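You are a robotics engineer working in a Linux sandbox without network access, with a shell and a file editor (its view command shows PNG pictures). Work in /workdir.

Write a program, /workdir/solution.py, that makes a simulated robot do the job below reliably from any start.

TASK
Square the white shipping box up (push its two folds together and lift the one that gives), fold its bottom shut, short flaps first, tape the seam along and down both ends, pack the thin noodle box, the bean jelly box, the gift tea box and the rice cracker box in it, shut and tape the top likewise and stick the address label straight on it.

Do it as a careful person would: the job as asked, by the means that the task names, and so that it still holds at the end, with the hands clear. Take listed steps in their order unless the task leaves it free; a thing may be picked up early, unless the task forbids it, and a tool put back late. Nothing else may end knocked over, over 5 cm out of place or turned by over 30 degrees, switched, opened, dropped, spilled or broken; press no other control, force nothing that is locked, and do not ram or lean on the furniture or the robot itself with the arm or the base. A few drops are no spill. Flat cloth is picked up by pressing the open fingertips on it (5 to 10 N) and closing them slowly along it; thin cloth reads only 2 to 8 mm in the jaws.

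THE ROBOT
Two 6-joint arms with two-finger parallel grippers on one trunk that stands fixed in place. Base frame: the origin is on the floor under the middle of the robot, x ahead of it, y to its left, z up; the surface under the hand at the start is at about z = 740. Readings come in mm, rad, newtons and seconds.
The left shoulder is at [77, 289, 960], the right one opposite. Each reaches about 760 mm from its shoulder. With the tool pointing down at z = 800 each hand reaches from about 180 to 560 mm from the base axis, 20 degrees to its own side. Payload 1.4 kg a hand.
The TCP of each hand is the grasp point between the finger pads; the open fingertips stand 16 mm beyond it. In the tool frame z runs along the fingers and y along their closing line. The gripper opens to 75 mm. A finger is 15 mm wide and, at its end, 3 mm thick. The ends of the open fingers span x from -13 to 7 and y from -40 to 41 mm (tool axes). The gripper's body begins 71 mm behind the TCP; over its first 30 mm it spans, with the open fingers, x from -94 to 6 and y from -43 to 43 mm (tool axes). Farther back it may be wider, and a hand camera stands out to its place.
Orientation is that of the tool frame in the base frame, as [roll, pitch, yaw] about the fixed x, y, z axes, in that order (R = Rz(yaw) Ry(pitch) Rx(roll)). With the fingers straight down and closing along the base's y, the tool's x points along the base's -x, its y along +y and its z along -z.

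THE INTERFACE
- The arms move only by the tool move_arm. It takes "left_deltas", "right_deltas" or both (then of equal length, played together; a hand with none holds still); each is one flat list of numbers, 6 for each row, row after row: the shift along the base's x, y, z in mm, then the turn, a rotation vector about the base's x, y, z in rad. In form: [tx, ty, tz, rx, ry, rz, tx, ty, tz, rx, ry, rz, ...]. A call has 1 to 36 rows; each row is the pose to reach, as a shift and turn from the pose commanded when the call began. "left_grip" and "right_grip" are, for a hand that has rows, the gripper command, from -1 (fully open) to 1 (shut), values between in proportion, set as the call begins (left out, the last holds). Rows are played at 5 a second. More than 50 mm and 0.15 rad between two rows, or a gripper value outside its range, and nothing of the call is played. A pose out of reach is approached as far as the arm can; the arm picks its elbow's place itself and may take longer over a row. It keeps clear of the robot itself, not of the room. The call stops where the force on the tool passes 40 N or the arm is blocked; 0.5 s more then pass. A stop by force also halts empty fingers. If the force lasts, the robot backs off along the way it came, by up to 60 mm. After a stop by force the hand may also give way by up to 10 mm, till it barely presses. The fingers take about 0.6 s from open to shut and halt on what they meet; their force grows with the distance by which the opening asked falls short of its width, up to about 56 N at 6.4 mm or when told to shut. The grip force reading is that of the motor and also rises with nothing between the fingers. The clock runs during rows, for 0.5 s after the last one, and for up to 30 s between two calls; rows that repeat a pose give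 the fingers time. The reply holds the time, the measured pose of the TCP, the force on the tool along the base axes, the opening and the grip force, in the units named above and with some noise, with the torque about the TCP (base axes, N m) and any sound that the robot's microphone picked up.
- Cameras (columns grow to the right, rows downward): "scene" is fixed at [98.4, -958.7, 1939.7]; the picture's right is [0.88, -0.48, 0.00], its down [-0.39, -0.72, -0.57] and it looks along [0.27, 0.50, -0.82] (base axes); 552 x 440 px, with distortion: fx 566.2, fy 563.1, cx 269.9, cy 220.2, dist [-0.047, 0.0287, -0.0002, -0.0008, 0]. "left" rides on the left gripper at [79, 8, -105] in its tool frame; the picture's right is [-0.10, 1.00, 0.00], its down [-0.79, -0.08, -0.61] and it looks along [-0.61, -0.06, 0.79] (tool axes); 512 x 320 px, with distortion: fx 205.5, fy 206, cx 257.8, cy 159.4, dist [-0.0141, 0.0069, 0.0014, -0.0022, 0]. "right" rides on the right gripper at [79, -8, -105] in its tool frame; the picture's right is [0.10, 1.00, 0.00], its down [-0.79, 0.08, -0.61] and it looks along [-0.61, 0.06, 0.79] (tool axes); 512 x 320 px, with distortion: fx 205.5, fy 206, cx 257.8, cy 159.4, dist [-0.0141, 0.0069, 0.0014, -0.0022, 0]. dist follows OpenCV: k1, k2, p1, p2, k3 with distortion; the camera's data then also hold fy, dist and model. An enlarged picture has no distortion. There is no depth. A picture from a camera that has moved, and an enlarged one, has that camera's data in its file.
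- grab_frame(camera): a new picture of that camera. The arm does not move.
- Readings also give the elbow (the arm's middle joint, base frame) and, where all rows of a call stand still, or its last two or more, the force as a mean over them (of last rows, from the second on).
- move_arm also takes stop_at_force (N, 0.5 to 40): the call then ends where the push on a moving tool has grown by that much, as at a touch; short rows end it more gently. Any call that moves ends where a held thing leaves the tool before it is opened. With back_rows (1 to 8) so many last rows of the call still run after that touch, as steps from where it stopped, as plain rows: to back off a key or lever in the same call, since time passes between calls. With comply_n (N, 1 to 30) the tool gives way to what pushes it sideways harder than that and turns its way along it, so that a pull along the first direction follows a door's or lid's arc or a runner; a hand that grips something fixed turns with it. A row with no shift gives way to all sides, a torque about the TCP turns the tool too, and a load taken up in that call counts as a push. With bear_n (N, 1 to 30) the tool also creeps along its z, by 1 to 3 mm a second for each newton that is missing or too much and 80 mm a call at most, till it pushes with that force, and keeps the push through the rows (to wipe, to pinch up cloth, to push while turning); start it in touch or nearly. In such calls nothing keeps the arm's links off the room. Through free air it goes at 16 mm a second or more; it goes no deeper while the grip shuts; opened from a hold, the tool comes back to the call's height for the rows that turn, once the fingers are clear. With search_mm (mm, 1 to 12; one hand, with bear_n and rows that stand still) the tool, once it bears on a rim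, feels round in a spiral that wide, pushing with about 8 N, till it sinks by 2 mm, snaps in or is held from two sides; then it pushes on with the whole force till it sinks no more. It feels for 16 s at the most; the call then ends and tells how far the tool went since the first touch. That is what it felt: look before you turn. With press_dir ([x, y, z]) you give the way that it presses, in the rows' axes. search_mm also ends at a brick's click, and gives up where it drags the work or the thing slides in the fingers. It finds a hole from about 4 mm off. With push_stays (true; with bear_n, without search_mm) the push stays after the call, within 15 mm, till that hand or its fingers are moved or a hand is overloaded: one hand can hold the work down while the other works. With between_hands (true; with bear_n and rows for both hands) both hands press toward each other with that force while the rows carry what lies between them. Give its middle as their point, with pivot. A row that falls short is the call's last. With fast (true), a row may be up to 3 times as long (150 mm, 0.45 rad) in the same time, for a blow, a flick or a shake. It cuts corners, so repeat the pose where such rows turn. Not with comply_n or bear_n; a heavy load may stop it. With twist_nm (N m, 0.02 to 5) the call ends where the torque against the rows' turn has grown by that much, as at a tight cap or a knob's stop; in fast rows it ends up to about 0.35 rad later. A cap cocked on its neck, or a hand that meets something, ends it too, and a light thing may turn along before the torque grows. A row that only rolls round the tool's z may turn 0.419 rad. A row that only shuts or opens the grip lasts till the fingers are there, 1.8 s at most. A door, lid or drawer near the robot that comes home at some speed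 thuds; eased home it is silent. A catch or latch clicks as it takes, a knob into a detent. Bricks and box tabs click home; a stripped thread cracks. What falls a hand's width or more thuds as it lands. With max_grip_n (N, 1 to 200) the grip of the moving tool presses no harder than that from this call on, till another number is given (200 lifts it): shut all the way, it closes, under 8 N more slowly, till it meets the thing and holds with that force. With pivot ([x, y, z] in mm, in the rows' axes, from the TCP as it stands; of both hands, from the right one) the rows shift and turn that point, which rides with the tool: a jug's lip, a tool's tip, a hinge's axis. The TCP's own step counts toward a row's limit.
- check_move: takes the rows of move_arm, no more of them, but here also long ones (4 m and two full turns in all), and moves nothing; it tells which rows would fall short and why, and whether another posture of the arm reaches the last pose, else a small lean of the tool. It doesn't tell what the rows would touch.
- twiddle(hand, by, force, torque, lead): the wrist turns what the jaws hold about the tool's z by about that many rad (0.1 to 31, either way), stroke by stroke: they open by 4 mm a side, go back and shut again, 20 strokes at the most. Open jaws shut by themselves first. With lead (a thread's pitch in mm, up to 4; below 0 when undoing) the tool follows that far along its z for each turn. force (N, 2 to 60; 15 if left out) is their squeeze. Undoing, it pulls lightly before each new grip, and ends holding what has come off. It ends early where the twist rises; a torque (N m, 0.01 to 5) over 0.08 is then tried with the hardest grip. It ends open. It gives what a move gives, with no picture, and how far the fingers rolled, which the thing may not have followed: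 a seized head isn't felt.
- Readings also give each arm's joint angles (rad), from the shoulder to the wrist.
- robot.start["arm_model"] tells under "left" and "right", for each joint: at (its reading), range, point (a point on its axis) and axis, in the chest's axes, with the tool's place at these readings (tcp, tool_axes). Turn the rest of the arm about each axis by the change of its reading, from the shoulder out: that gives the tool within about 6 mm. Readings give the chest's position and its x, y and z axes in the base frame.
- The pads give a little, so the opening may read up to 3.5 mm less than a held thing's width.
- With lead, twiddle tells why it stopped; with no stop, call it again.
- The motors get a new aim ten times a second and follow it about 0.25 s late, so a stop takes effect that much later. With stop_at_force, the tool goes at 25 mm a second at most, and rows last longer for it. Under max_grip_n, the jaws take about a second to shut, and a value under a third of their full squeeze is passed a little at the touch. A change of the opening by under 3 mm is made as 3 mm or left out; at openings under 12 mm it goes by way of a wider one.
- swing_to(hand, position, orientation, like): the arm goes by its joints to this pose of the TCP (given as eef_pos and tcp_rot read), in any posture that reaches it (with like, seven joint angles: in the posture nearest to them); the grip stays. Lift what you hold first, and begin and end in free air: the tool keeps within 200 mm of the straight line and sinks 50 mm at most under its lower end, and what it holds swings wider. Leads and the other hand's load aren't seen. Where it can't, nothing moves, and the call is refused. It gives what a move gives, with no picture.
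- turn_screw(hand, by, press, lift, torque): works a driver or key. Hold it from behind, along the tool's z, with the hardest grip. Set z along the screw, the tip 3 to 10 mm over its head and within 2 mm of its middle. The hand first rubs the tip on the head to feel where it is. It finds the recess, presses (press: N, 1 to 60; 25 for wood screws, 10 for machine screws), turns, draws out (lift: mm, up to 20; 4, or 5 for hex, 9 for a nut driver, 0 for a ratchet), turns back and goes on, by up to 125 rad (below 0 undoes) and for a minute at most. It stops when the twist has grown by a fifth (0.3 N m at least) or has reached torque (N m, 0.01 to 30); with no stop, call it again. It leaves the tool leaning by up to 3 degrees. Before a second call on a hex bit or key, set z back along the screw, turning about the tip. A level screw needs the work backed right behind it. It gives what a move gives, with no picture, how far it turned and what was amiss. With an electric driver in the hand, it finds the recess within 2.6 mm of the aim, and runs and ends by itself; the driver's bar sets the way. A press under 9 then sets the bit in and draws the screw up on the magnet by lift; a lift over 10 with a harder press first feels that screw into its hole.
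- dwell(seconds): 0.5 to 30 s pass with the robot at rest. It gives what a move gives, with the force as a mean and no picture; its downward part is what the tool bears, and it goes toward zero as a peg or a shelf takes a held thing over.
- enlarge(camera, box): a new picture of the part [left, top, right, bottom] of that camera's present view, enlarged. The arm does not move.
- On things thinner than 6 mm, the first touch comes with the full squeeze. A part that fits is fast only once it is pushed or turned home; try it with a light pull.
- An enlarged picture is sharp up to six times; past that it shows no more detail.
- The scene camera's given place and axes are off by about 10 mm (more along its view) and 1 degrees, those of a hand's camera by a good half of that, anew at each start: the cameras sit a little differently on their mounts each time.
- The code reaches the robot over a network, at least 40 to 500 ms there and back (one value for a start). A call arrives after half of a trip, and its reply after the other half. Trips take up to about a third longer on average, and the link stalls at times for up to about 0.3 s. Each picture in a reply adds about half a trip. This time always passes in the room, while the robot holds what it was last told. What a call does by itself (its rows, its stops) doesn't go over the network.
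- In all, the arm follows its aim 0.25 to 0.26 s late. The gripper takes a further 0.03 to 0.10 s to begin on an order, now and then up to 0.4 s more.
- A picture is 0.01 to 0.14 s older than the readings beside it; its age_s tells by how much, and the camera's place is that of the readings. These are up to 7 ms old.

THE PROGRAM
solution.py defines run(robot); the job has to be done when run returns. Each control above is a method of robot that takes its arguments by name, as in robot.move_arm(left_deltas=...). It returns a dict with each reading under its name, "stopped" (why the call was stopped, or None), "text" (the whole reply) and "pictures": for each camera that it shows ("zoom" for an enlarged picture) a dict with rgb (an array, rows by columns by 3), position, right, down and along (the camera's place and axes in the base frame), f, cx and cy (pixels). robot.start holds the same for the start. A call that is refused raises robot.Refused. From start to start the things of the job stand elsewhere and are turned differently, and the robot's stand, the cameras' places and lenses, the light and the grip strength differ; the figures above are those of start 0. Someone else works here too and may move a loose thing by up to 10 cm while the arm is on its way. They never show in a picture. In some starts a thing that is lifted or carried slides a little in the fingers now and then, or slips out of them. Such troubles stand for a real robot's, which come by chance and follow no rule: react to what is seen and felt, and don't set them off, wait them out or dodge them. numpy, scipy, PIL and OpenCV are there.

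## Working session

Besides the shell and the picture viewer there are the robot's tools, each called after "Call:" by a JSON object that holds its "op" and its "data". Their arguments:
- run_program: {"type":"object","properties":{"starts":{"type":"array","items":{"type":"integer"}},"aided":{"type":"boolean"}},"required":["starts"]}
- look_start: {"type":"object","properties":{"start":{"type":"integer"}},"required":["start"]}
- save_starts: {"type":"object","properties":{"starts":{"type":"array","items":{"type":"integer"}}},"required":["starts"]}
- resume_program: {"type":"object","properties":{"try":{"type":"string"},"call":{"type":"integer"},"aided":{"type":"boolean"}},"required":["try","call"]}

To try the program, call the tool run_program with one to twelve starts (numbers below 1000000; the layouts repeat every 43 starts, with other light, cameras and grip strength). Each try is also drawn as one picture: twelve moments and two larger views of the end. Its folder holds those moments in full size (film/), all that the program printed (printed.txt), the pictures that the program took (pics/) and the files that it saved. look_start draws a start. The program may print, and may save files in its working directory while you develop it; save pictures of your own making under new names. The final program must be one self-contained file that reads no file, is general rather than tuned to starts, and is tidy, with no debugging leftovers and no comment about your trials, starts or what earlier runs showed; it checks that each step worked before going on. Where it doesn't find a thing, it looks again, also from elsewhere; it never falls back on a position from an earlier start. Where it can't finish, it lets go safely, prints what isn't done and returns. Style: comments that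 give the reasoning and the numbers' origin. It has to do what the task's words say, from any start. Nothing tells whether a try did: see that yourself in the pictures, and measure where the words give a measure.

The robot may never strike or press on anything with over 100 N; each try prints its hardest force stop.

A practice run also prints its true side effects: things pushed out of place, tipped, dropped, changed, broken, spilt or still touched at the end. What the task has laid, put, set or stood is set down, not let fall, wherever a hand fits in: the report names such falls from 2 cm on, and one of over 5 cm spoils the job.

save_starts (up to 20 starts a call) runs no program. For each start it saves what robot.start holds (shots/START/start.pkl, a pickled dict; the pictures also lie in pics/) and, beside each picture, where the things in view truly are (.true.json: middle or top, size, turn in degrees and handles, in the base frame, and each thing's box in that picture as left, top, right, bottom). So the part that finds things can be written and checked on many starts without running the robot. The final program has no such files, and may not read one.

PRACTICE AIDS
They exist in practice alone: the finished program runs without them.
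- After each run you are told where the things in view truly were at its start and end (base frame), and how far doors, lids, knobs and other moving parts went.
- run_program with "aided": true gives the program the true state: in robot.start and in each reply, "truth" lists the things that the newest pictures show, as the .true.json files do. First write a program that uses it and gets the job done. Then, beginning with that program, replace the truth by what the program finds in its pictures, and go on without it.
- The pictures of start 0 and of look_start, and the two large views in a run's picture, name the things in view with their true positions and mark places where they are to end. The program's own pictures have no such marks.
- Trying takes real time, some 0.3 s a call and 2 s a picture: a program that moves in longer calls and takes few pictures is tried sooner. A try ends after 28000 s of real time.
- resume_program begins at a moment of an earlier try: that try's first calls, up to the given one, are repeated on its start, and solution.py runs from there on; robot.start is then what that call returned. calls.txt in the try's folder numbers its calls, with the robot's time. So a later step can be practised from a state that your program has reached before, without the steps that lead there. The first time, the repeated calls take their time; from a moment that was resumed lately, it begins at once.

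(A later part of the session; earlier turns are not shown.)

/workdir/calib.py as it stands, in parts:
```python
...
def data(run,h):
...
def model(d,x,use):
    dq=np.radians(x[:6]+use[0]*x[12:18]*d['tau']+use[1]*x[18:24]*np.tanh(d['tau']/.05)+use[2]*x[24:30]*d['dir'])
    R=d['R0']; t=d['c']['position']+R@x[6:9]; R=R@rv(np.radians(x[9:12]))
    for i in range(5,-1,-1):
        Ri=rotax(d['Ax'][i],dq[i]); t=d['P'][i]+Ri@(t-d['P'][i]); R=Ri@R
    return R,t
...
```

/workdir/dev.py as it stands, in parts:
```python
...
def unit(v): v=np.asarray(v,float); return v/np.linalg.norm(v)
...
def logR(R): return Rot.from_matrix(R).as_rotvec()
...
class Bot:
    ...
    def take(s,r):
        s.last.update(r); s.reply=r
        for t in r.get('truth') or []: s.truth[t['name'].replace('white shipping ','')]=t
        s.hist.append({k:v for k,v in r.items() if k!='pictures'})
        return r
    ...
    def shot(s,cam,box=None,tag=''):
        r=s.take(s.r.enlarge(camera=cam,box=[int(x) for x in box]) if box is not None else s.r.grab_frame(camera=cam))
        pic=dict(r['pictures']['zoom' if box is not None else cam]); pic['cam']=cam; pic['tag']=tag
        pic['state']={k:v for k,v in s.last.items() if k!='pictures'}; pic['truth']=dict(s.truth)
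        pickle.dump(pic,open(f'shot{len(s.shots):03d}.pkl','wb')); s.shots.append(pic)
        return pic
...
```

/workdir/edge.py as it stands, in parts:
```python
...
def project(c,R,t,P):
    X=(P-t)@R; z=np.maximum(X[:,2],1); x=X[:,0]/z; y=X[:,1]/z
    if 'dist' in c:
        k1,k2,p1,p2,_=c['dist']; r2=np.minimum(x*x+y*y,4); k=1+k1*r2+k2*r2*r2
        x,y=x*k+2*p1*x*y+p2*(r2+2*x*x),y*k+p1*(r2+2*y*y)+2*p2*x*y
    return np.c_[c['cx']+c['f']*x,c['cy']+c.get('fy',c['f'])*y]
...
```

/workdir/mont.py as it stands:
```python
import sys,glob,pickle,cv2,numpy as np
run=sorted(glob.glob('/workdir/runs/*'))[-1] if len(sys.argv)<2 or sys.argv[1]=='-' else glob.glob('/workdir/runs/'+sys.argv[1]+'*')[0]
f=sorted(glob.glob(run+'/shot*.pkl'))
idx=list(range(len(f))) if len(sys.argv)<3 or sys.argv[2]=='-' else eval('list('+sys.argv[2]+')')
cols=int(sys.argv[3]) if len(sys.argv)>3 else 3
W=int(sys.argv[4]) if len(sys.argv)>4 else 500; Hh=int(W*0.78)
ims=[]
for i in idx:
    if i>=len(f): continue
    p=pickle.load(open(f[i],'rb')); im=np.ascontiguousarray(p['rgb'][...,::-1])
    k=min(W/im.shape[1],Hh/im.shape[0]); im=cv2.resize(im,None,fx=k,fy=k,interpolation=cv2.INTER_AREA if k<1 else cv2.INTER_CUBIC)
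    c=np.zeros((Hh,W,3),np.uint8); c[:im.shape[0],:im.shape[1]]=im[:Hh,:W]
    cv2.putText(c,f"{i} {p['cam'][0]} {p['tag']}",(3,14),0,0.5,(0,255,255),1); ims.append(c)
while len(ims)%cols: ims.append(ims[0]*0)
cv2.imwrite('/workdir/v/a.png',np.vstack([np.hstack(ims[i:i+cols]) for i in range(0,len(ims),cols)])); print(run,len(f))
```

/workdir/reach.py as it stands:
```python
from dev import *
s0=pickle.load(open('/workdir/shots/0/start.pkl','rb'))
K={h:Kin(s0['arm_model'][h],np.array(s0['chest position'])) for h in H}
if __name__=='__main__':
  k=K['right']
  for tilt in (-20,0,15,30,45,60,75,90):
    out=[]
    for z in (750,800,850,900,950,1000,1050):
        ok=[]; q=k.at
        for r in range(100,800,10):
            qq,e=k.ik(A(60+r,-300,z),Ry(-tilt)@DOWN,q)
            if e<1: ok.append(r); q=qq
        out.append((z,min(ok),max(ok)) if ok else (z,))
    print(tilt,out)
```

```bash
cd /workdir; cat > calib2.py <<'EOF'
from calib import *
def lin(d):
    """linearise: residual r0 + J * (camera twist about camera centre)"""
    def f(e): return ((project(d['c'],rv(e[3:])@d['R'],d['t']+e[:3],d['W'])-d['m'])*d['n']).sum(1)
    r0=f(np.zeros(6)); J=np.array([(f(np.eye(6)[i]*(1e-2 if i<3 else 1e-5))-r0)/(1e-2 if i<3 else 1e-5) for i in range(6)]).T
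    e=np.r_[d['t']-d['c']['position'],logR(d['R']@d['R0'].T)]
    Hs=J.T@J/0.6**2; C=np.linalg.inv(Hs+1e-9*np.eye(6))+np.diag([.3**2]*3+[np.radians(.03)**2]*3)
    L=np.linalg.inv(np.linalg.cholesky(C)); return e,L
def tw(d,axis,pt): return np.r_[np.cross(axis,d['c']['position']-pt),axis]*np.pi/180
def feats(d,name):
    q=d['q']; Jq=[tw(d,d['Ax'][i],d['P'][i]) for i in range(6)]; R0=d['R0']
    if name=='off': return [Jq[i]*2 for i in range(6)]
    if name=='mount': return [np.r_[R0[:,i]*5,0,0,0] for i in range(3)]+[np.r_[0,0,0,R0[:,i]*.01] for i in range(3)]
    if name=='base': return [np.r_[np.eye(3)[i]*1,0,0,0] for i in range(3)]+[tw(d,A(0,0,1),A(400,-200,740))*.3]
    if name=='tilt': return [tw(d,np.eye(3)[i],d['P'][0]) for i in range(2)]
    if name=='c': return [Jq[i]*d['tau'][i]*[0,.3,.3,1,2,2][i] for i in range(6)]
    if name=='bl': return [Jq[i]*np.tanh(d['tau'][i]/.03) for i in range(6)]
    if name=='dir': return [Jq[i]*d['dir'][i]*.3 for i in range(6)]
    if name=='gain': return [Jq[i]*q[i] for i in range(6)]
    if name[:3]=='sin': k=int(name[3:]); return [Jq[i]*fn(k*q[i])*.7 for i in range(6) for fn in (np.sin,np.cos)]
    if name=='len': return [np.r_[(d['P'][i+1]-d['P'][i])*.02,0,0,0] for i in range(5)]
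    if name=='skew': return [tw(d,unit(np.cross(d['Ax'][i],v)),d['P'][i]) for i,v in ((1,d['Ax'][0]),(2,d['P'][2]-d['P'][1]),(3,d['P'][3]-d['P'][2]),(4,d['Ax'][3]),(5,d['Ax'][4]))]+[tw(d,unit(d['P'][i]-d['P'][i-1]),d['P'][i]) for i in (2,3)]
if __name__=='__main__':
  DD={(r,h):data(r,h) for r in ('007_start0','007_start1','007_start7') for h in H}
  for D in DD.values():
    for d in D: d['e'],d['L']=lin(d)
  b=['off','mount','base']
  for M in (b,b+['tilt'],b+['c'],b+['bl'],b+['dir'],b+['gain'],b+['sin1'],b+['sin2'],b+['sin3'],b+['len'],b+['skew'],b+['c','bl','dir'],b+['c','bl','dir','sin1'],b+['c','bl','dir','skew'],b+['c','bl','dir','len'],b+['c','bl','dir','skew','len','tilt','sin1']):
    out=[]
    for key,D in DD.items():
        X=np.vstack([d['L']@np.array(sum([feats(d,n) for n in M],[])).T for d in D]); y=np.concatenate([d['L']@d['e'] for d in D])
        x=np.linalg.solve(X.T@X+np.eye(X.shape[1]),X.T@y); out.append(np.sqrt(((X@x-y)**2).sum()/(len(y)-X.shape[1])))
    print(np.array(out),M[3:])
EOF
python3 calib2.py
```

```text
[2.28 3.14 2.43 2.53 4.3  3.12] []
[1.85 2.23 2.17 2.32 1.75 2.31] ['tilt']
[2.04 2.9  2.08 2.12 3.93 2.52] ['c']
[2.33 3.09 2.32 2.12 4.4  2.73] ['bl']
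[1.92 3.02 2.05 1.98 4.18 3.03] ['dir']
[2.06 2.85 2.28 2.28 3.88 2.6 ] ['gain']
[2.1  2.62 2.18 2.2  3.78 2.51] ['sin1']
[2.09 2.73 2.18 2.22 3.8  2.6 ] ['sin2']
[2.11 2.91 2.22 2.26 3.89 2.88] ['sin3']
[2.19 3.02 2.27 2.46 3.96 3.01] ['len']
[2.22 2.75 2.2  2.48 4.08 2.89] ['skew']
[1.71 2.81 1.51 1.53 3.92 2.53] ['c', 'bl', 'dir']
[1.73 2.53 1.48 1.52 3.82 2.62] ['c', 'bl', 'dir', 'sin1']
[1.68 2.27 1.39 1.54 3.49 2.33] ['c', 'bl', 'dir', 'skew']
[1.74 2.71 1.54 1.56 3.91 2.43] ['c', 'bl', 'dir', 'len']
[1.2  0.88 0.85 1.04 1.43 1.73] ['c', 'bl', 'dir', 'skew', 'len', 'tilt', 'sin1']
```

```bash
cd /workdir; cat > calib3.py <<'EOF'
from calib2 import *
DD={(r,h):data(r,h) for r in ('007_start0','007_start1','007_start7') for h in H}
for D in DD.values():
    for d in D: d['e'],d['L']=lin(d)
b=['off','mount','base','base','base','tilt']; c=b+['c','bl','dir']
for M in (b,b+['c'],b+['bl'],b+['dir'],b+['c','dir'],b+['bl','dir'],c,c+['sin1'],c+['sin2'],c+['gain'],c+['skew'],c+['len']):
    out=[]
    for key,D in DD.items():
        X=np.vstack([d['L']@np.array(sum([feats(d,n) for n in M],[])).T for d in D]); y=np.concatenate([d['L']@d['e'] for d in D])
        Hh=np.linalg.inv(X.T@X+np.eye(X.shape[1])); x=Hh@X.T@y; out.append(np.sqrt(((X@x-y)**2).sum()/(len(y)-np.trace(Hh@X.T@X))))
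        if M==c: print(key[0][-1],key[1][0],'off',x[:6]*2,'mnt',x[6:9]*5,x[9:12]*.57,'base',3*x[12:16],'tilt',x[24:26],'\n     c',x[26:32]*[0,.3,.3,1,2,2],'bl',x[32:38],'dir',x[38:44]*.3)
    print(np.array(out),M[6:])
print(np.array([d['tau'] for d in D]).std(0),np.array([d['tau'] for d in D]).mean(0))
EOF
python3 calib3.py
```

```text
[1.83 2.19 2.14 2.26 1.71 2.25] []
[1.6  1.34 1.52 1.48 1.39 1.64] ['c']
[1.81 1.64 1.86 1.63 1.67 1.81] ['bl']
[1.41 1.84 1.57 1.63 1.57 2.  ] ['dir']
[1.11 0.91 0.89 0.89 1.31 1.46] ['c', 'dir']
[1.35 1.27 1.39 1.09 1.55 1.58] ['bl', 'dir']
0 l off [-0.76 -0.13 -0.08  0.88 -0.89  1.54] mnt [ 4.42  0.97 -0.59] [-0.2   0.16 -0.19] base [ 0.06  0.08 -1.49 -0.12] tilt [ 0.16 -0.57] 
     c [0.   0.04 0.04 0.3  0.64 0.08] bl [ 0.   -0.03 -0.02  0.22  0.05 -0.01] dir [-0.13 -0.03 -0.01 -0.01 -0.04 -0.03]
0 r off [-0.87  0.23  0.03  1.44 -1.9  -0.89] mnt [ 2.15  3.82 -6.1 ] [ 0.06  0.15 -0.11] base [ 5.62  0.22 -2.55  2.37] tilt [-0.25 -1.23] 
     c [0.   0.04 0.03 0.48 0.82 0.01] bl [ 0.    0.06  0.01  0.06  0.09 -0.07] dir [-0.12  0.01  0.01 -0.01 -0.01 -0.  ]
1 l off [-0.56 -0.07  0.09  0.72 -0.7  -1.59] mnt [ 3.4  -3.38 13.22] [0.13 0.08 0.16] base [ 2.69 -3.56 -1.69 -0.59] tilt [-0.05 -0.75] 
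     c [0.   0.05 0.05 0.4  0.46 0.04] bl [ 0.   -0.02  0.02  0.13  0.1   0.05] dir [-0.11 -0.01  0.02 -0.   -0.04 -0.07]
1 r off [-0.33  0.06  0.34  3.43  0.35  1.02] mnt [2.26 0.83 1.77] [0.07 0.67 0.51] base [14.73  3.12 -2.56  2.1 ] tilt [ 0.14 -0.85] 
     c [ 0.    0.05 -0.01  0.39  0.64 -0.  ] bl [ 0.    0.01  0.08  0.13  0.08 -0.01] dir [-0.14  0.    0.01 -0.02 -0.01 -0.01]
7 l off [-1.22  0.88 -0.07 -0.   -3.34  3.04] mnt [-1.36  0.53 -6.7 ] [-0.85 -0.26 -0.41] base [-2.34  3.93 -3.27 -0.61] tilt [ 0.09 -1.78] 
     c [ 0.    0.04 -0.04  0.37  1.13 -0.02] bl [ 0.    0.22 -0.02 -0.   -0.02  0.19] dir [-0.05 -0.02 -0.01 -0.02 -0.04 -0.05]
7 r off [ 1.03 -0.19  0.64 -4.66  1.15 -0.59] mnt [-1.19 -5.79 -8.29] [-0.67  0.39  0.38] base [-14.95  -3.02   0.24  -2.24] tilt [ 0.12 -1.18] 
     c [ 0.    0.09 -0.05  0.36  0.68  0.54] bl [ 0.   -0.05  0.16  0.1   0.15 -0.1 ] dir [-0.11 -0.06 -0.04 -0.04  0.   -0.06]
[1.1  0.84 0.76 0.7  1.31 1.34] ['c', 'bl', 'dir']
[1.12 0.8  0.73 0.71 1.31 1.24] ['c', 'bl', 'dir', 'sin1']
[1.11 0.81 0.71 0.73 1.33 1.27] ['c', 'bl', 'dir', 'sin2']
[1.12 0.83 0.73 0.69 1.32 1.22] ['c', 'bl', 'dir', 'gain']
[1.13 0.82 0.77 0.69 1.26 1.22] ['c', 'bl', 'dir', 'skew']
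[1.11 0.83 0.77 0.7  1.31 1.32] ['c', 'bl', 'dir', 'len']
[0.   2.44 0.48 0.42 0.15 0.01] [ 0.    5.02  4.97  0.62 -0.16 -0.  ]
```

```bash
cd /workdir
cat > core.py <<'EOF'
import numpy as np
import cv2
from scipy.ndimage import gaussian_filter, map_coordinates
from scipy.optimize import least_squares
from scipy.spatial.transform import Rotation

HANDS = ('left', 'right')
X, Y, Z = np.eye(3)
TABLE = 740.0
TIP = 16.0                      # the fingertips stand this far beyond the TCP


class Trouble(Exception):
    """A step did not work and cannot be mended."""


def vec(*a):
    return np.array(a, float)


def unit(v):
    v = np.asarray(v, float)
    return v / np.linalg.norm(v)


def cross(a, b):
    return np.array([a[1] * b[2] - a[2] * b[1], a[2] * b[0] - a[0] * b[2], a[0] * b[1] - a[1] * b[0]])


def sind(a):
    return np.sin(np.radians(a))


def cosd(a):
    return np.cos(np.radians(a))


def wrap(a, period=360.0):
    return (a + period / 2) % period - period / 2


def heading(v):
    return float(np.degrees(np.arctan2(v[1], v[0])))


def rot(axis, angle):
    """Rotation matrix about a unit axis, angle in rad."""
    x, y, z = axis
    c, s = np.cos(angle), np.sin(angle)
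    k = 1 - c
    return np.array([[c + x * x * k, x * y * k - z * s, x * z * k + y * s],
                     [y * x * k + z * s, c + y * y * k, y * z * k - x * s],
                     [z * x * k - y * s, z * y * k + x * s, c + z * z * k]])


def turn(axis, degrees):
    return rot(axis, np.radians(degrees))


def expm(v):
    n = np.linalg.norm(v)
    return np.eye(3) if n < 1e-12 else rot(np.asarray(v) / n, n)


def logm(R):
    v = vec(R[2, 1] - R[1, 2], R[0, 2] - R[2, 0], R[1, 0] - R[0, 1]) / 2
    s, c = np.linalg.norm(v), (np.trace(R) - 1) / 2
    if c < -0.9:
        return Rotation.from_matrix(R).as_rotvec()
    return v if s < 1e-9 else v * np.arctan2(s, c) / s


def tool(z, x=None, y=None):
    """Tool orientation with the fingers along z and its x (or y) as near to the given one as can be."""
    z = unit(z)
    x = cross(y, z) if x is None else np.asarray(x, float)
    x = unit(x - z * (x @ z))
    return np.c_[x, cross(z, x), z]


def by_tip(p, R):
    """TCP pose that puts the fingertips at p."""
    return np.asarray(p, float) - TIP * R[:, 2], R


def between(a, b, s):
    return a[0] + (b[0] - a[0]) * s, expm(s * logm(b[1] @ a[1].T)) @ a[1]


# ---------------------------------------------------------------- the arms

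class Arm:
    """Kinematics of one arm: as the motors read it, and as it truly stands."""
    JOINTS = [0, 1, 3, 4, 5, 6]                         # the third reading is a fixed dummy
    MASS = (1.24, 0.85, 0.46, 0.35, 0.7)                # kg, upper arm to gripper: rough, they only scale the sag
    SAG = np.radians([0, 0.045, 0.03, 0.42, 0.7, 0])    # rad per N m of gravity, measured with the hand cameras

    def __init__(self, model, chest):
        self.at = np.array(model['at'])[self.JOINTS]
        self.range = np.array(model['range'])[self.JOINTS]
        self.point = np.array(model['point'])[self.JOINTS] + chest
        self.axis = np.array([unit(a) for a in np.array(model['axis'])[self.JOINTS]])
        self.tcp = np.array(model['tcp']) + chest
        self.axes = Rotation.from_matrix(np.array(model['tool_axes']).T).as_matrix()
        self.base = self.point[0]
        # Joint zeros (6, rad), tilt (2, rad) and shift (3, mm) of the foot, shift (3, mm) and turn (3, rad) of the camera.
        self.error = np.zeros(17)

    def chain(self, q):
        """TCP, tool axes, and each joint's point and axis for these joint angles."""
        R, t, points, axes = np.eye(3), np.zeros(3), [], []
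        for p, a, d in zip(self.point, self.axis, q - self.at):
            points.append(R @ p + t)
            axes.append(R @ a)
            step = rot(a, d)
            t = t + R @ (p - step @ p)
            R = R @ step
        return R @ self.tcp + t, R @ self.axes, np.array(points), np.array(axes)

    def sag(self, q):
        p, R, points, axes = self.chain(q)
        centres = np.vstack([(points[1:5] + points[2:6]) / 2, p + R @ vec(-40, 0, -100)])
        out = np.zeros(6)
        for i in range(1, 5):
            moment = (centres[i - 1:] - points[i]).T @ self.MASS[i - 1:]
            out[i] = self.SAG[i] * (axes[i] @ cross(moment, -Z)) * 9.81e-3
        return out

    def foot(self, error):
        R = expm(vec(error[6], error[7], 0))
        return self.base - R @ self.base + error[8:11], R

    def true_pose(self, q, error=None, sag=None):
        error = self.error if error is None else error
        p, R = self.chain(q + error[:6] + (self.sag(q) if sag is None else sag))[:2]
        t, F = self.foot(error)
        return F @ p + t, F @ R

    def solve(self, pose, q, steps=40):
        """Joint angles for a pose as the motors would read it, and by how much they miss it (mm)."""
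        q = np.array(q, float)
        for _ in range(steps):
            p, R, points, axes = self.chain(q)
            miss = np.r_[pose[0] - p, 200 * logm(pose[1] @ R.T)]        # a rad counts as 200 mm, the hand's length
            if miss @ miss < 0.01:
                break
            J = np.vstack([np.cross(axes, p - points).T, 200 * axes.T])
            step = np.linalg.solve(J.T @ J + 30 * np.eye(6), J.T @ miss)
            step *= min(1.0, 0.5 / np.abs(step).max())
            new = np.clip(q + step, self.range[:, 0] - 0.3, self.range[:, 1] + 0.3)
            if np.abs(new - q).max() < 1e-4:
                break
            q = new
        return q, float(np.linalg.norm(miss))

    def readings_for(self, pose, q):
        """Joint readings at which the tool truly has this pose, and the room left (rad; below 0: out of reach)."""
        t, F = self.foot(self.error)
        true, miss = self.solve((F.T @ (pose[0] - t), F.T @ pose[1]), q + self.error[:6])
        q = true - self.error[:6] - self.sag(true)
        room = min((q - self.range[:, 0]).min(), (self.range[:, 1] - q).min())
        return q, room if miss < 1 else min(room, -miss / 200)

    def posture(self, pose):
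        """As readings_for, starting from an elbow-up posture that faces the pose."""
        wrist = pose[0] + pose[1] @ vec(-44, 0, -166)
        swing = np.radians(heading(wrist - self.base)) * self.axis[0, 2]
        return self.readings_for(pose, vec(swing, 0.5, 1.3, 0.7, 1.57, 0))


class Robot:
    """Moves the hands in true coordinates, and keeps track of what they were told."""

    def __init__(self, robot):
        self.robot = robot
        self.now = dict(robot.start)
        self.arm = {h: Arm(robot.start['arm_model'][h], np.array(robot.start['chest position'])) for h in HANDS}
        self.aim = {h: self.joints(h) for h in HANDS}            # commanded joint angles
        self.told = {h: self.read_pose(h) for h in HANDS}        # commanded pose, in the motors' terms
        self.scene_error = np.zeros(6)

    def call(self, name, **args):
        reply = getattr(self.robot, name)(**args)
        self.now.update(reply)
        return reply

    def joints(self, h):
        return np.array(self.now[h + '_joint angles'])[Arm.JOINTS]

    def read_pose(self, h):
        return np.array(self.now[h + '_eef_pos']), Rotation.from_euler('xyz', self.now[h + '_tcp_rot']).as_matrix()

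    def pose(self, h):
        """Where the TCP truly is."""
        return self.arm[h].true_pose(self.joints(h))

    def goal(self, h):
        """Where the TCP would truly be if it followed its command."""
        return self.arm[h].true_pose(self.aim[h])

    def tip(self, h):
        p, R = self.pose(h)
        return p + TIP * R[:, 2]

    def gap(self, h):
        return self.now[h + '_finger_gap']

    def force(self, h):
        return np.array(self.now[h + '_ft_force'])

    def play(self, tracks, grip=None, **options):
        """Plays lists of joint readings, one row each. Returns why it stopped, or None."""
        n = max(len(t) for t in tracks.values())
        tracks = {h: list(t) + [t[-1]] * (n - len(t)) for h, t in tracks.items()}
        for first in range(0, n, 36):
            args = dict(options)
            poses = {h: [self.arm[h].chain(q)[:2] for q in t[first:first + 36]] for h, t in tracks.items()}
            for h, rows in poses.items():
                p0, R0 = self.told[h]
                args[h + '_deltas'] = [float(x) for p, R in rows for x in np.r_[p - p0, logm(R @ R0.T)]]
                if grip and h in grip and first == 0:
                    args[h + '_grip'] = float(grip[h])
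            reply = self.call('move_arm', **args)
            short = [line for line in reply['text'].split('\n') if 'out of reach' in line]
            why = reply['stopped'] or (short[0] if short else None)
            for h, rows in poses.items():
                if why:
                    self.aim[h], self.told[h] = self.joints(h), self.read_pose(h)
                else:
                    self.aim[h], self.told[h] = tracks[h][first + len(rows) - 1], rows[-1]
            if why:
                return why
        return None

    def track(self, h, poses):
        q, out = self.aim[h], []
        for pose in poses:
            q, room = self.arm[h].readings_for(pose, q)
            if room < -0.06:
                raise Trouble(f'the {h} hand cannot reach {np.round(pose[0])} ({room:.2f}, {np.round(q, 2).tolist()})')
            limits = self.arm[h].range
            out.append(np.clip(q, limits[:, 0] + 0.004, limits[:, 1] - 0.004))
        return out

    def move(self, left=None, right=None, speed=150, spin=0.6, hold=0, grip=None, **options):
        """Straight lines through the given poses, both hands in step; speed in mm/s, spin in rad/s."""
        ways = {h: w if isinstance(w, list) else [w] for h, w in zip(HANDS, (left, right)) if w is not None}
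        legs = max(len(w) for w in ways.values())
        ways = {h: [self.goal(h)] + w + [w[-1]] * (legs - len(w)) for h, w in ways.items()}
        poses = {h: [] for h in ways}
        for k in range(legs):
            time = max(max(np.linalg.norm(w[k + 1][0] - w[k][0]) / speed,
                           np.linalg.norm(logm(w[k + 1][1] @ w[k][1].T)) / spin) for w in ways.values())
            n = max(1, int(np.ceil(time * 5 - 0.05)))               # five rows a second
            for h, w in ways.items():
                poses[h] += [between(w[k], w[k + 1], (i + 1) / n) for i in range(n)]
        return self.play({h: self.track(h, p + [p[-1]] * hold) for h, p in poses.items()}, grip, **options)

    def swing(self, left=None, right=None, speed=220, spin=0.7, grip=None):
        """Goes to a pose by the joints, which gets round the wrist's limits."""
        tracks = {}
        for h, pose in zip(HANDS, (left, right)):
            if pose is None:
                continue
            arm, start, n = self.arm[h], self.aim[h], 4
            end, room = arm.posture(pose)
            if room < 0:
                raise Trouble(f'the {h} hand cannot reach {np.round(pose[0])} ({room:.2f}, {np.round(end, 2).tolist()})')
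            while True:
                rows = [arm.chain(start + (end - start) * i / n)[:2] for i in range(n + 1)]
                load = 5 * max(max(np.linalg.norm(a[0] - b[0]) / speed, np.linalg.norm(logm(a[1] @ b[1].T)) / spin)
                               for a, b in zip(rows, rows[1:]))
                if load <= 1:
                    break
                n = int(n * load) + 1
            tracks[h] = [start + (end - start) * (i + 1) / n for i in range(n)]
        return self.play(tracks, grip)

    def settle(self, left=None, right=None, within=1.2, tries=3):
        """In free air: makes up for the joints' friction, which leaves the tool some mm short of its command."""
        want = {h: self.track(h, [p])[0] for h, p in zip(HANDS, (left, right)) if p is not None}
        for _ in range(tries):
            tracks = {}
            for h, q in want.items():
                if np.linalg.norm(self.arm[h].true_pose(q)[0] - self.pose(h)[0]) > within:
                    limits = self.arm[h].range
                    new = self.aim[h] + np.clip(q - self.joints(h), -0.03, 0.03)
                    tracks[h] = [np.clip(new, limits[:, 0] + 0.004, limits[:, 1] - 0.004)]
            if not tracks:
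                break
            self.play(tracks)

    def grip(self, h, value, rows=4, **options):
        return self.play({h: [self.aim[h]] * rows}, {h: value}, **options)
EOF
cat > dv.py <<'EOF'
"""development wrapper: logging, shots, checkpoints, truth"""
from core import *
import pickle, os, glob
np.set_printoptions(precision=1,suppress=True,linewidth=220)
_log=[None]
def log(*a):
    if _log[0] is None: _log[0]=open('log.txt','a')
    print(*a,file=_log[0],flush=True)
class Dev(Robot):
    def __init__(s,robot,state=None):
        s.shots=0
        if state is None:
            s.calls=0; s.truth={}; Robot.__init__(s,robot); s.see(robot.start); s.scene=robot.start['pictures']['scene']
        else:
            s.__dict__.update(pickle.load(open(state,'rb'))); s.robot=robot; s.shots=0
    def see(s,r):
        for t in r.get('truth') or []: s.truth[t['name'].replace('white shipping ','')]=t
    def call(s,name,**a):
        r=Robot.call(s,name,**a); s.calls+=1; s.see(r); return r
    def save(s,name):
        pickle.dump({k:v for k,v in s.__dict__.items() if k!='robot'},open(name+'.ck','wb')); log('## checkpoint',name,'call',s.calls)
    def play(s,tracks,grip=None,**o):
        why=Robot.play(s,tracks,grip,**o)
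        if why: log('   !',why[:170])
        return why
    def rep(s,tag='',hs=HANDS):
        for h in ([hs] if isinstance(hs,str) else hs):
            p,R=s.pose(h); g,G=s.goal(h)
            log(f"{tag} t={s.now['clock']} {h[0]} tip={s.tip(h)} e={p-g} er={np.degrees(logm(R@G.T))} F={s.force(h)} g={s.gap(h)}")
    def shot(s,cam='scene',box=None,tag=''):
        r=s.call('enlarge',camera=cam,box=[int(x) for x in box]) if box is not None else s.call('grab_frame',camera=cam)
        pic=dict(r['pictures']['zoom' if box is not None else cam]); pic['cam']=cam; pic['tag']=tag
        pic['state']={k:v for k,v in s.now.items() if k!='pictures'}; pic['truth']=dict(s.truth)
        pickle.dump(pic,open(f'shot{s.shots:03d}.pkl','wb')); s.shots+=1
        return pic
    def look(s,p,size=300,tag=''):
        c=s.scene; d=np.array(p)-c['position']; z=d@c['along']; u=c['cx']+c['f']*(d@c['right'])/z; v=c['cy']+c['f']*(d@c['down'])/z; k=size/2*c['f']/z
        return s.shot('scene',[max(0,u-k*1.25),max(0,v-k),min(552,u+k*1.25),min(440,v+k)],tag)
    def angles(s,tag=''):
        fresh={t['name'].replace('white shipping ','') for t in s.now.get('truth') or []}
        log('   ang',tag,' '.join(f"{k.replace('box ','').replace(' flap','').replace(' bottom','B').replace(' top','T').replace(' wall','W')}={t['now']:.0f}" for k,t in sorted(s.truth.items()) if 'now' in t and k in fresh),
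            *[(k,t.get('centre',t.get('top')),t['yaw'],t.get('tilt')) for k,t in s.truth.items() if k in fresh and k=='box'])
    def load_cal(s,n):
        for h,e in pickle.load(open(f'/workdir/cal{n}.pkl','rb')).items(): s.arm[h].error=e
EOF
cat > mkcal.py <<'EOF'
import pickle, numpy as np, core
from core import Arm, expm, vec
from edge import *
from calib import data
for n in (0,1,7):
    s0=pickle.load(open(f'shots/{n}/start.pkl','rb')); out={}
    for h in H:
        arm=Arm(s0['arm_model'][h],np.array(s0['chest position'])); D=data(f'007_start{n}',h)
        for d in D:
            st=d['c']['state']; p=np.array(st[h+'_eef_pos']); R=Rot.from_euler('xyz',st[h+'_tcp_rot']).as_matrix()
            d['q']=arm.solve((p,R),d['q'])[0]; d['sag']=arm.sag(d['q']); d['mp']=R.T@(d['c']['position']-p); d['mR']=R.T@d['R0']
        sig=np.r_[np.radians([1,1,1,3,3,3,.7,1.2]),2,2,2,5,5,7,np.radians([.5,.5,.5])]
        def cam(d,e):
            p,R=arm.true_pose(d['q'],e,d['sag']); return R@d['mR']@expm(e[14:17]),p+R@(d['mp']+d['mR']@e[11:14])
        f=lambda x:np.concatenate([((project(d['c'],*cam(d,x*sig),d['W'])-d['m'])*d['n']).sum(1)/3 for d in D]+[x])
        r=least_squares(f,np.zeros(17)); e=r.x*sig; out[h]=e
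        print(n,h,np.degrees(e[:8]),e[8:14],np.degrees(e[14:]),'rms',3*np.sqrt(np.mean(r.fun[:-17]**2)).round(2))
    pickle.dump(out,open(f'cal{n}.pkl','wb'))
EOF
python3 mkcal.py
cat > solution.py <<'EOF'
import sys; sys.path.insert(0,'/workdir')
from dv import *
def run(robot):
    b=Dev(robot); b.load_cal(0); t=b.truth['box']; Rb=turn(Z,t['yaw']); u,v=Rb[:,0],Rb[:,1]
    O=vec(*t['centre'][:2],740)
    RL=tool(sind(28)*u-cosd(28)*Z,-v); RR=tool(-sind(20)*u-cosd(20)*Z,-v)
    b.swing(left=by_tip(O-132*u+80*Z,RL),right=by_tip(O+305*u+80*Z,RR),grip={'left':1,'right':1})
    L,R=by_tip(O-130*u+20*Z,RL),by_tip(O+305*u+20*Z,RR)
    b.move(left=L,right=R); b.rep('pre'); b.settle(left=L,right=R); b.rep('settled')
    for z in (10,4,0,-4,-8,-12):
        b.move(left=by_tip(O-130*u+z*Z,RL),right=by_tip(O+305*u+z*Z,RR),speed=30); b.rep(f'z{z}')
    b.move(left=by_tip(O-124*u+0*Z,RL),right=by_tip(O+305*u+3*Z,RR),speed=30); b.shot('left'); b.shot('right')
    for x in (295,290,285,280):
        b.move(right=by_tip(O+x*u+3*Z,RR),speed=30); b.rep(f'x{x}')
    b.shot(); b.angles()
    def arc(a):
        r=170+np.interp(a,[0,10,50],[-10,-10,-15]); return by_tip(O+(120+r*cosd(a))*u+(3+r*sind(a))*Z,RR)
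    for a0,a1 in ((0,10),(10,30),(30,60),(60,90)):
        b.move(right=[arc(a) for a in np.arange(a0+2,a1+1,2)]); b.rep(f'arc{a1}'); b.shot(); b.angles()
    b.save('square')
    for a in (75,60,45):
        b.move(right=arc(a),speed=50); b.shot(); b.angles(f'back{a}')
    b.call('dwell',seconds=5); b.shot(); b.angles('later')
EOF
```

```text
0 left [-0.69 -0.36 -0.04  1.1  -0.86  1.66  0.24 -0.51] [ 1.32  0.01 -1.65  5.15  1.16 -1.07] [-0.21  0.05 -0.14] rms 0.51
0 right [-0.16  0.15  0.15  1.52 -1.93 -0.95 -0.28 -1.14] [ 7.58 -3.92 -3.66  2.95  4.38 -7.26] [ 0.03  0.03 -0.07] rms 0.48
1 left [-0.45 -0.28  0.48  0.59 -0.69 -1.76  0.11 -0.56] [ 3.91 -3.16  0.02  3.35 -3.38 12.99] [0.12 0.17 0.09] rms 0.48
1 right [ 0.2   0.23  0.39  3.19  0.28  0.97  0.1  -1.08] [14.47  0.06 -3.15  1.33  1.65  1.85] [0.21 0.76 0.57] rms 0.48
7 left [-0.9   0.95 -0.74  0.15 -3.22  3.29  0.34 -1.55] [-0.17  4.21 -2.09 -1.31 -0.05 -8.52] [-0.92 -0.29 -0.3 ] rms 0.42000000000000004
7 right [ 0.33  0.1   0.25 -4.62  0.98 -0.53  0.07 -1.02] [-15.74   0.54   1.39  -0.82  -6.16  -9.22] [-0.72  0.41  0.33] rms 0.48
```

Call:
{"op": "run_program", "data": {"starts": [0], "aided": true}}

```text
start 0: the program ran to its end; ended at 43 s after 35 calls; force stops 0; side effects: gift label is still touched; gift carton right is still touched; gift carton left is still touched; picture: runs/008_start0/film.png
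truly, at the start (base frame, mm): white shipping box middle [407.0, -203.0, 742.0], turned -99.0 degrees; thin noodle box middle [559.0, 148.0, 754.0], turned -15.0 degrees; white shipping box inside top [363.0, -196.0, 828.0], turned -99.0 degrees; bean jelly box middle [393.0, -26.0, 755.0], turned -8.0 degrees; gift tea box middle [407.0, 55.0, 760.0], turned -1.0 degrees; rice cracker box middle [396.0, 154.0, 760.0], turned -90.0 degrees; address label middle [597.0, -10.0, 815.0], turned -67.0 degrees; white shipping box left bottom flap middle [324.0, -154.0, 749.0], turned to 0.0 degrees (shut 90.0, open 0.0); white shipping box front bottom flap middle [315.0, -188.0, 742.0], turned to 0.0 degrees (shut 90.0, open 0.0); white shipping box left wall middle [413.0, -168.0, 749.0], turned to 2.0 degrees (shut 90.0, open 0.0); white shipping box back bottom flap middle [287.0, -355.0, 752.0], turned to 0.0 degrees (shut 90.0, open 0.0); white shipping box back wall middle [380.0, -371.0, 752.0], turned to 178.0 degrees (shut 90.0, open 0.0); white shipping box left top flap middle [502.0, -183.0, 749.0], turned to 0.0 degrees (shut 90.0, open 0.0); white shipping box front top flap middle [500.0, -218.0, 742.0], turned to 0.0 degrees (shut 90.0, open 0.0); white shipping box right bottom flap middle [285.0, -391.0, 745.0], turned to -0.0 degrees (shut 90.0, open 0.0); white shipping box right wall middle [374.0, -405.0, 745.0], turned to 2.0 degrees (shut 90.0, open 0.0)
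truly, at the end (base frame, mm): white shipping box middle [417.0, -175.0, 774.0], turned -99.0 degrees; thin noodle box middle [559.0, 148.0, 754.0], turned -15.0 degrees; bean jelly box middle [393.0, -6.0, 755.0], turned -4.0 degrees; gift tea box middle [407.0, 55.0, 760.0], turned -1.0 degrees; rice cracker box middle [396.0, 154.0, 760.0], turned -90.0 degrees; address label middle [597.0, -9.0, 815.0], turned -67.0 degrees; white shipping box left wall middle [422.0, -139.0, 771.0], turned to 2.4 degrees (shut 90.0, open 0.0); white shipping box right wall middle [384.0, -369.0, 832.0], turned to 2.4 degrees (shut 90.0, open 0.0); white shipping box left bottom flap middle [334.0, -124.0, 771.0], turned to 0.0 degrees (shut 90.0, open 0.0); white shipping box right bottom flap middle [295.0, -354.0, 832.0], turned to -0.0 degrees (shut 90.0, open 0.0); white shipping box back wall middle [390.0, -333.0, 830.0], turned to 177.6 degrees (shut 90.0, open 0.0); white shipping box left top flap middle [511.0, -154.0, 771.0], turned to 0.0 degrees (shut 90.0, open 0.0); white shipping box front bottom flap middle [324.0, -159.0, 774.0], turned to -0.0 degrees (shut 90.0, open 0.0); white shipping box back bottom flap middle [298.0, -318.0, 830.0], turned to 0.0 degrees (shut 90.0, open 0.0); white shipping box front top flap middle [509.0, -190.0, 774.0], turned to -0.0 degrees (shut 90.0, open 0.0); white shipping box back top flap middle [483.0, -349.0, 830.0], turned to 0.0 degrees (shut 90.0, open 0.0)
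truly, parts that move: white shipping box left bottom flap turns from 90 (shut) to 0 (open) degrees: 0 at the start, 0 to 0 on the way, 0 at the end; white shipping box front bottom flap turns from 90 (shut) to 0 (open) degrees: 0 at the start, 0 to 0 on the way, -0 at the end; white shipping box left wall turns from 90 (shut) to 0 (open) degrees: 2 at the start, 2 to 2.4 on the way, 2.4 at the end; white shipping box back bottom flap turns from 90 (shut) to 0 (open) degrees: 0 at the start, 0 to 0 on the way, 0 at the end; white shipping box back wall turns from 90 (shut) to 0 (open) degrees: 178 at the start, 177.6 to 178 on the way, 177.6 at the end; white shipping box left top flap turns from 90 (shut) to 0 (open) degrees: 0 at the start, 0 to 0 on the way, 0 at the end; white shipping box front top flap turns from 90 (shut) to 0 (open) degrees: 0 at the start, 0 to 0 on the way, -0 at the end; white shipping box right bottom flap turns from 90 (shut) to 0 (open) degrees: -0 at the start, -0 to -0 on the way, -0 at the end
```

```bash
cd /workdir; cat $(ls -d runs/* | tail -1)/log.txt; python3 mont.py - "[0,1,3,4,5,6,7,10]" 4 400
```

```text
pre t=3.5 l tip=[429.6 -73.  763.3] e=[2.2 1.5 3.3] er=[ 0.2 -0.3  0. ] F=[0.  0.  3.2] g=0.0
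pre t=3.5 r tip=[ 360.1 -505.9  760.6] e=[ 1.  -1.6  0.6] er=[-0.3  0.2  0.1] F=[-0.4  0.6  2.3] g=0.0
settled t=6.3 l tip=[427.  -74.6 760.4] e=[1.2 1.1 1.5] er=[ 0.1 -0.1 -0. ] F=[-4.1  3.3 -0.3] g=0.0
settled t=6.3 r tip=[ 358.8 -504.1  759.3] e=[ 0.6 -0.1 -1.7] er=[-0.2  0.3  0.2] F=[-0.9  1.2  0. ] g=0.0
z10 t=7.4 l tip=[428.3 -75.4 755. ] e=[ 1.  -0.8  5. ] er=[-0.4 -0.2 -0.2] F=[ 0.2 -0.2  2.7] g=0.0
z10 t=7.4 r tip=[ 360.7 -505.1  751.7] e=[ 1.5 -0.9  1.7] er=[-0.2 -0.1  0. ] F=[-1.6  0.6  0.7] g=0.0
z4 t=8.3 l tip=[428.6 -75.6 748.3] e=[ 1.4 -0.9  4.3] er=[-0.4 -0.2 -0.2] F=[ 0.7 -1.   0.8] g=0.0
z4 t=8.3 r tip=[ 361.1 -505.   746.3] e=[ 1.8 -0.8  2.3] er=[-0.1 -0.2  0.1] F=[-0.3 -0.1 -0.1] g=0.0
z0 t=9.2 l tip=[428.1 -75.4 744.8] e=[ 0.9 -0.7  4.7] er=[-0.4 -0.  -0.2] F=[ 2.2 -2.3  0.4] g=0.0
z0 t=9.2 r tip=[ 359.7 -505.1  742.7] e=[ 0.5 -1.   2.7] er=[-0.1 -0.   0. ] F=[-0.3  0.   0.3] g=0.0
z-4 t=10.2 l tip=[427.9 -77.  743.1] e=[ 0.7 -2.3  7. ] er=[-0.7 -0.2 -0.2] F=[-9.9  6.1  2.3] g=0.0
z-4 t=10.2 r tip=[ 360.  -505.4  740.1] e=[ 0.8 -1.2  4.1] er=[-0.1 -0.1  0. ] F=[-3.7  2.1  5. ] g=0.0
z-8 t=11.1 l tip=[429.5 -77.8 742.8] e=[ 2.2 -3.  10.7] er=[-1.1 -0.3 -0.1] F=[-1.5  1.6  2.2] g=0.0
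z-8 t=11.1 r tip=[ 360.3 -505.6  740.8] e=[ 1.1 -1.5  8.8] er=[-0.2 -0.1  0. ] F=[-0.6  0.4  4.3] g=0.0
z-12 t=12.0 l tip=[430.2 -79.3 742.4] e=[ 3.  -4.4 14.2] er=[-1.5 -0.4 -0.1] F=[-6.6  4.6  4.2] g=0.0
z-12 t=12.0 r tip=[ 360.3 -505.2  739.9] e=[ 1.1 -1.  11.9] er=[-0.1 -0.2 -0. ] F=[-1.1  0.9  4.9] g=0.0
x295 t=15.1 l tip=[427.  -80.6 743.6] e=[0.7 0.  3.6] er=[-0.5  0.  -0.3] F=[-2.7  2.3  0.2] g=0.0
x295 t=15.1 r tip=[ 359.5 -497.1  741.4] e=[-1.1 -2.8 -1.6] er=[-0.1  0.2  0.1] F=[ 0.5 -2.7 -0.1] g=0.0
x290 t=16.0 l tip=[427.  -80.6 743.6] e=[0.7 0.  3.6] er=[-0.5  0.  -0.3] F=[-3.1  2.6  1.3] g=0.0
x290 t=16.0 r tip=[ 359.2 -491.   741.5] e=[-2.1 -1.7 -1.5] er=[-0.   0.6  0.1] F=[ 1.4 -2.5  1.3] g=0.0
x285 t=16.9 l tip=[427.2 -80.7 743.9] e=[ 0.9 -0.1  3.8] er=[-0.5 -0.  -0.3] F=[-3.9  3.1  1.4] g=0.0
x285 t=16.9 r tip=[ 360.2 -487.5  741.7] e=[-1.9 -3.  -1.3] er=[-0.2  0.6  0.1] F=[ 0.6 -2.7 -0.5] g=0.0
x280 t=17.8 l tip=[427.5 -80.4 743.6] e=[1.2 0.2 3.5] er=[-0.4 -0.1 -0.3] F=[-2.6  1.6  1.1] g=0.0
x280 t=17.8 r tip=[ 362.  -485.6  741.2] e=[-1.  -6.  -1.8] er=[-0.6  0.2  0.1] F=[ 1.4 -3.4  0.2] g=0.0
   ang  backB=0 backT=0 backW=178 frontB=0 frontT=0 leftB=0 leftT=0 leftW=2 rightB=-0 rightW=2 ('box', [408.0, -199.0, 742.0], -99.0, 0)
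arc10 t=19.9 l tip=[428.1 -79.8 743.1] e=[1.7 0.7 3.1] er=[-0.1 -0.3 -0.2] F=[-2.9  2.7  0.4] g=0.0
arc10 t=19.9 r tip=[ 363.  -484.2  765.2] e=[-0.5 -7.  -5.6] er=[-0.8 -0.1  0.3] F=[ 0.5 -3.3 -2.2] g=0.0
   ang  backB=0 backT=0 backW=178 frontB=0 frontT=0 leftB=0 leftT=0 leftW=2 rightB=-0 rightW=2 ('box', [409.0, -199.0, 749.0], -99.0, 3)
arc30 t=22.9 l tip=[428.6 -77.8 742.5] e=[2.3 2.6 2.5] er=[ 0.3 -0.2  0.2] F=[-3.4  3.   1.4] g=0.0
arc30 t=22.9 r tip=[ 370.6 -475.7  817.1] e=[  3.5 -18.7  -4.4] er=[-3.1 -1.4  0.1] F=[ 1.5 -5.   0. ] g=0.0
   ang  backB=0 backT=0 backW=178 frontB=0 frontT=0 leftB=0 leftT=0 leftW=2 rightB=-0 rightW=2 ('box', [411.0, -196.0, 764.0], -98.0, 11)
arc60 t=26.9 l tip=[431.4 -65.6 742.2] e=[ 5.  14.4  2.5] er=[2.3 0.5 1.3] F=[-0.1  4.4  3.6] g=0.0
arc60 t=26.9 r tip=[ 385.4 -447.   875.3] e=[  8.5 -46.5  -1.3] er=[-9.1 -3.3  0.4] F=[ -0.7 -10.5   3. ] g=0.0
   ang  backB=0 backT=0 backW=178 frontB=0 leftB=0 leftT=0 leftW=2 rightB=-0 rightW=2 ('box', [418.0, -179.0, 781.0], -97.0, 19)
arc90 t=30.9 l tip=[428.1 -52.6 741.3] e=[ 1.9 26.5  1.9] er=[5.4 0.6 0.2] F=[1.2 6.1 5.2] g=0.0
arc90 t=30.9 r tip=[ 413.6 -420.4  906.6] e=[ 23.4 -93.6   9.3] er=[-19.4  -7.8  -0.9] F=[ -1.5 -20.2   8.1] g=0.0
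   ang  backB=0 backT=0 backW=178 frontB=-0 leftB=0 leftT=0 leftW=2 rightB=-0 rightW=2 ('box', [427.0, -163.0, 790.0], -93.0, 24)
## checkpoint square call 27
   ang back75 backB=0 backT=0 backW=178 frontB=-0 leftB=0 leftT=0 leftW=2 rightB=-0 rightW=2 ('box', [419.0, -164.0, 786.0], -96.0, 22)
   ang back60 backB=0 backT=0 backW=178 frontB=-0 leftB=0 leftT=0 leftW=2 rightB=-0 rightW=2 ('box', [416.0, -166.0, 780.0], -98.0, 19)
   ang back45 backB=0 backT=0 backW=178 frontB=-0 frontT=-0 leftB=0 leftT=0 leftW=2 rightB=-0 rightW=2 ('box', [417.0, -174.0, 774.0], -100.0, 16)
   ang later backB=0 backT=0 backW=178 frontB=-0 frontT=-0 leftB=0 leftT=0 leftW=2 rightB=-0 rightW=2 ('box', [417.0, -175.0, 774.0], -99.0, 16)
/workdir/runs/008_start0 11
```

View /workdir/v/a.png

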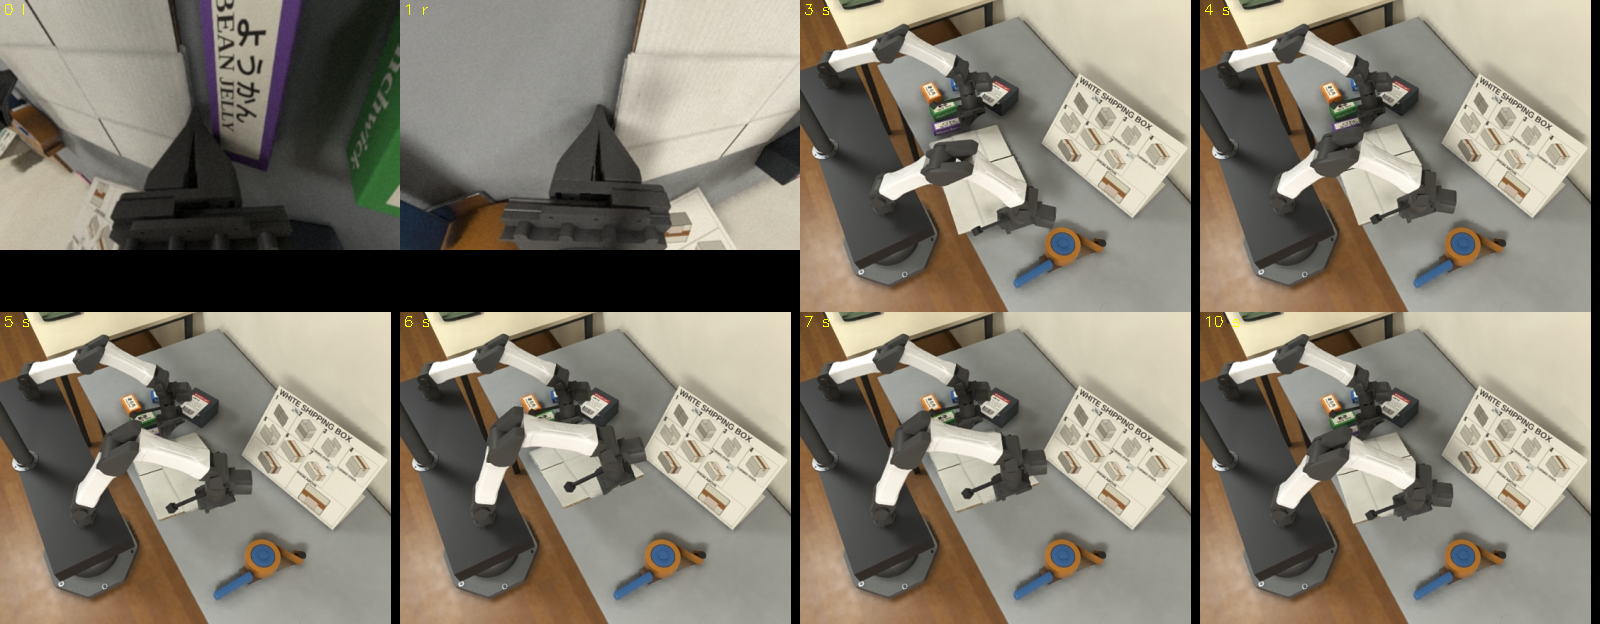

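```bash
cd /workdir
cat > solution.py <<'EOF'
import sys; sys.path.insert(0,'/workdir')
from dv import *
KP=vec(80,80,80,12,12,12)
def pushing(b,h,pose,F):
    """joint command that holds pose while the tip pushes with F"""
    q=b.arm[h].readings_for(pose,b.joints(h))[0]; p,R,P,A=b.arm[h].chain(q)
    return q+np.cross(A,p+TIP*R[:,2]-P)@F/1000/KP
def ramp(b,qs,n):
    return b.play({h:[b.aim[h]+(q-b.aim[h])*(i+1)/n for i in range(n)] for h,q in qs.items()})
def run(robot):
    b=Dev(robot); b.load_cal(0); t=b.truth['box']; Rb=turn(Z,t['yaw']); u,v=Rb[:,0],Rb[:,1]
    O=vec(*t['centre'][:2],740)
    RL=tool(sind(28)*u-cosd(28)*Z,-v); RR=tool(-sind(35)*u-cosd(35)*Z,-v)
    b.swing(left=by_tip(O-132*u+80*Z,RL),right=by_tip(O+305*u+80*Z,RR),grip={'left':1,'right':1})
    b.move(left=by_tip(O-130*u+20*Z,RL),right=by_tip(O+305*u+20*Z,RR))
    b.move(left=by_tip(O-128*u-3*Z,RL),right=by_tip(O+300*u+0*Z,RR),speed=30)
    L=by_tip(O-119*u+0*Z,RL); R=by_tip(O+289*u+1*Z,RR)
    b.move(left=L,right=R,speed=30); b.rep('on'); b.save('on')
    for F in (8,14,20,24,28,32,36):
        ramp(b,{'left':pushing(b,'left',L,F*u),'right':pushing(b,'right',R,-F*u)},8); b.rep(f'F{F}'); b.shot(); b.angles()
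        if b.truth['box left wall']['now']>15: break
    b.shot('right'); b.shot('left')
EOF
```

```text
(no output)
```

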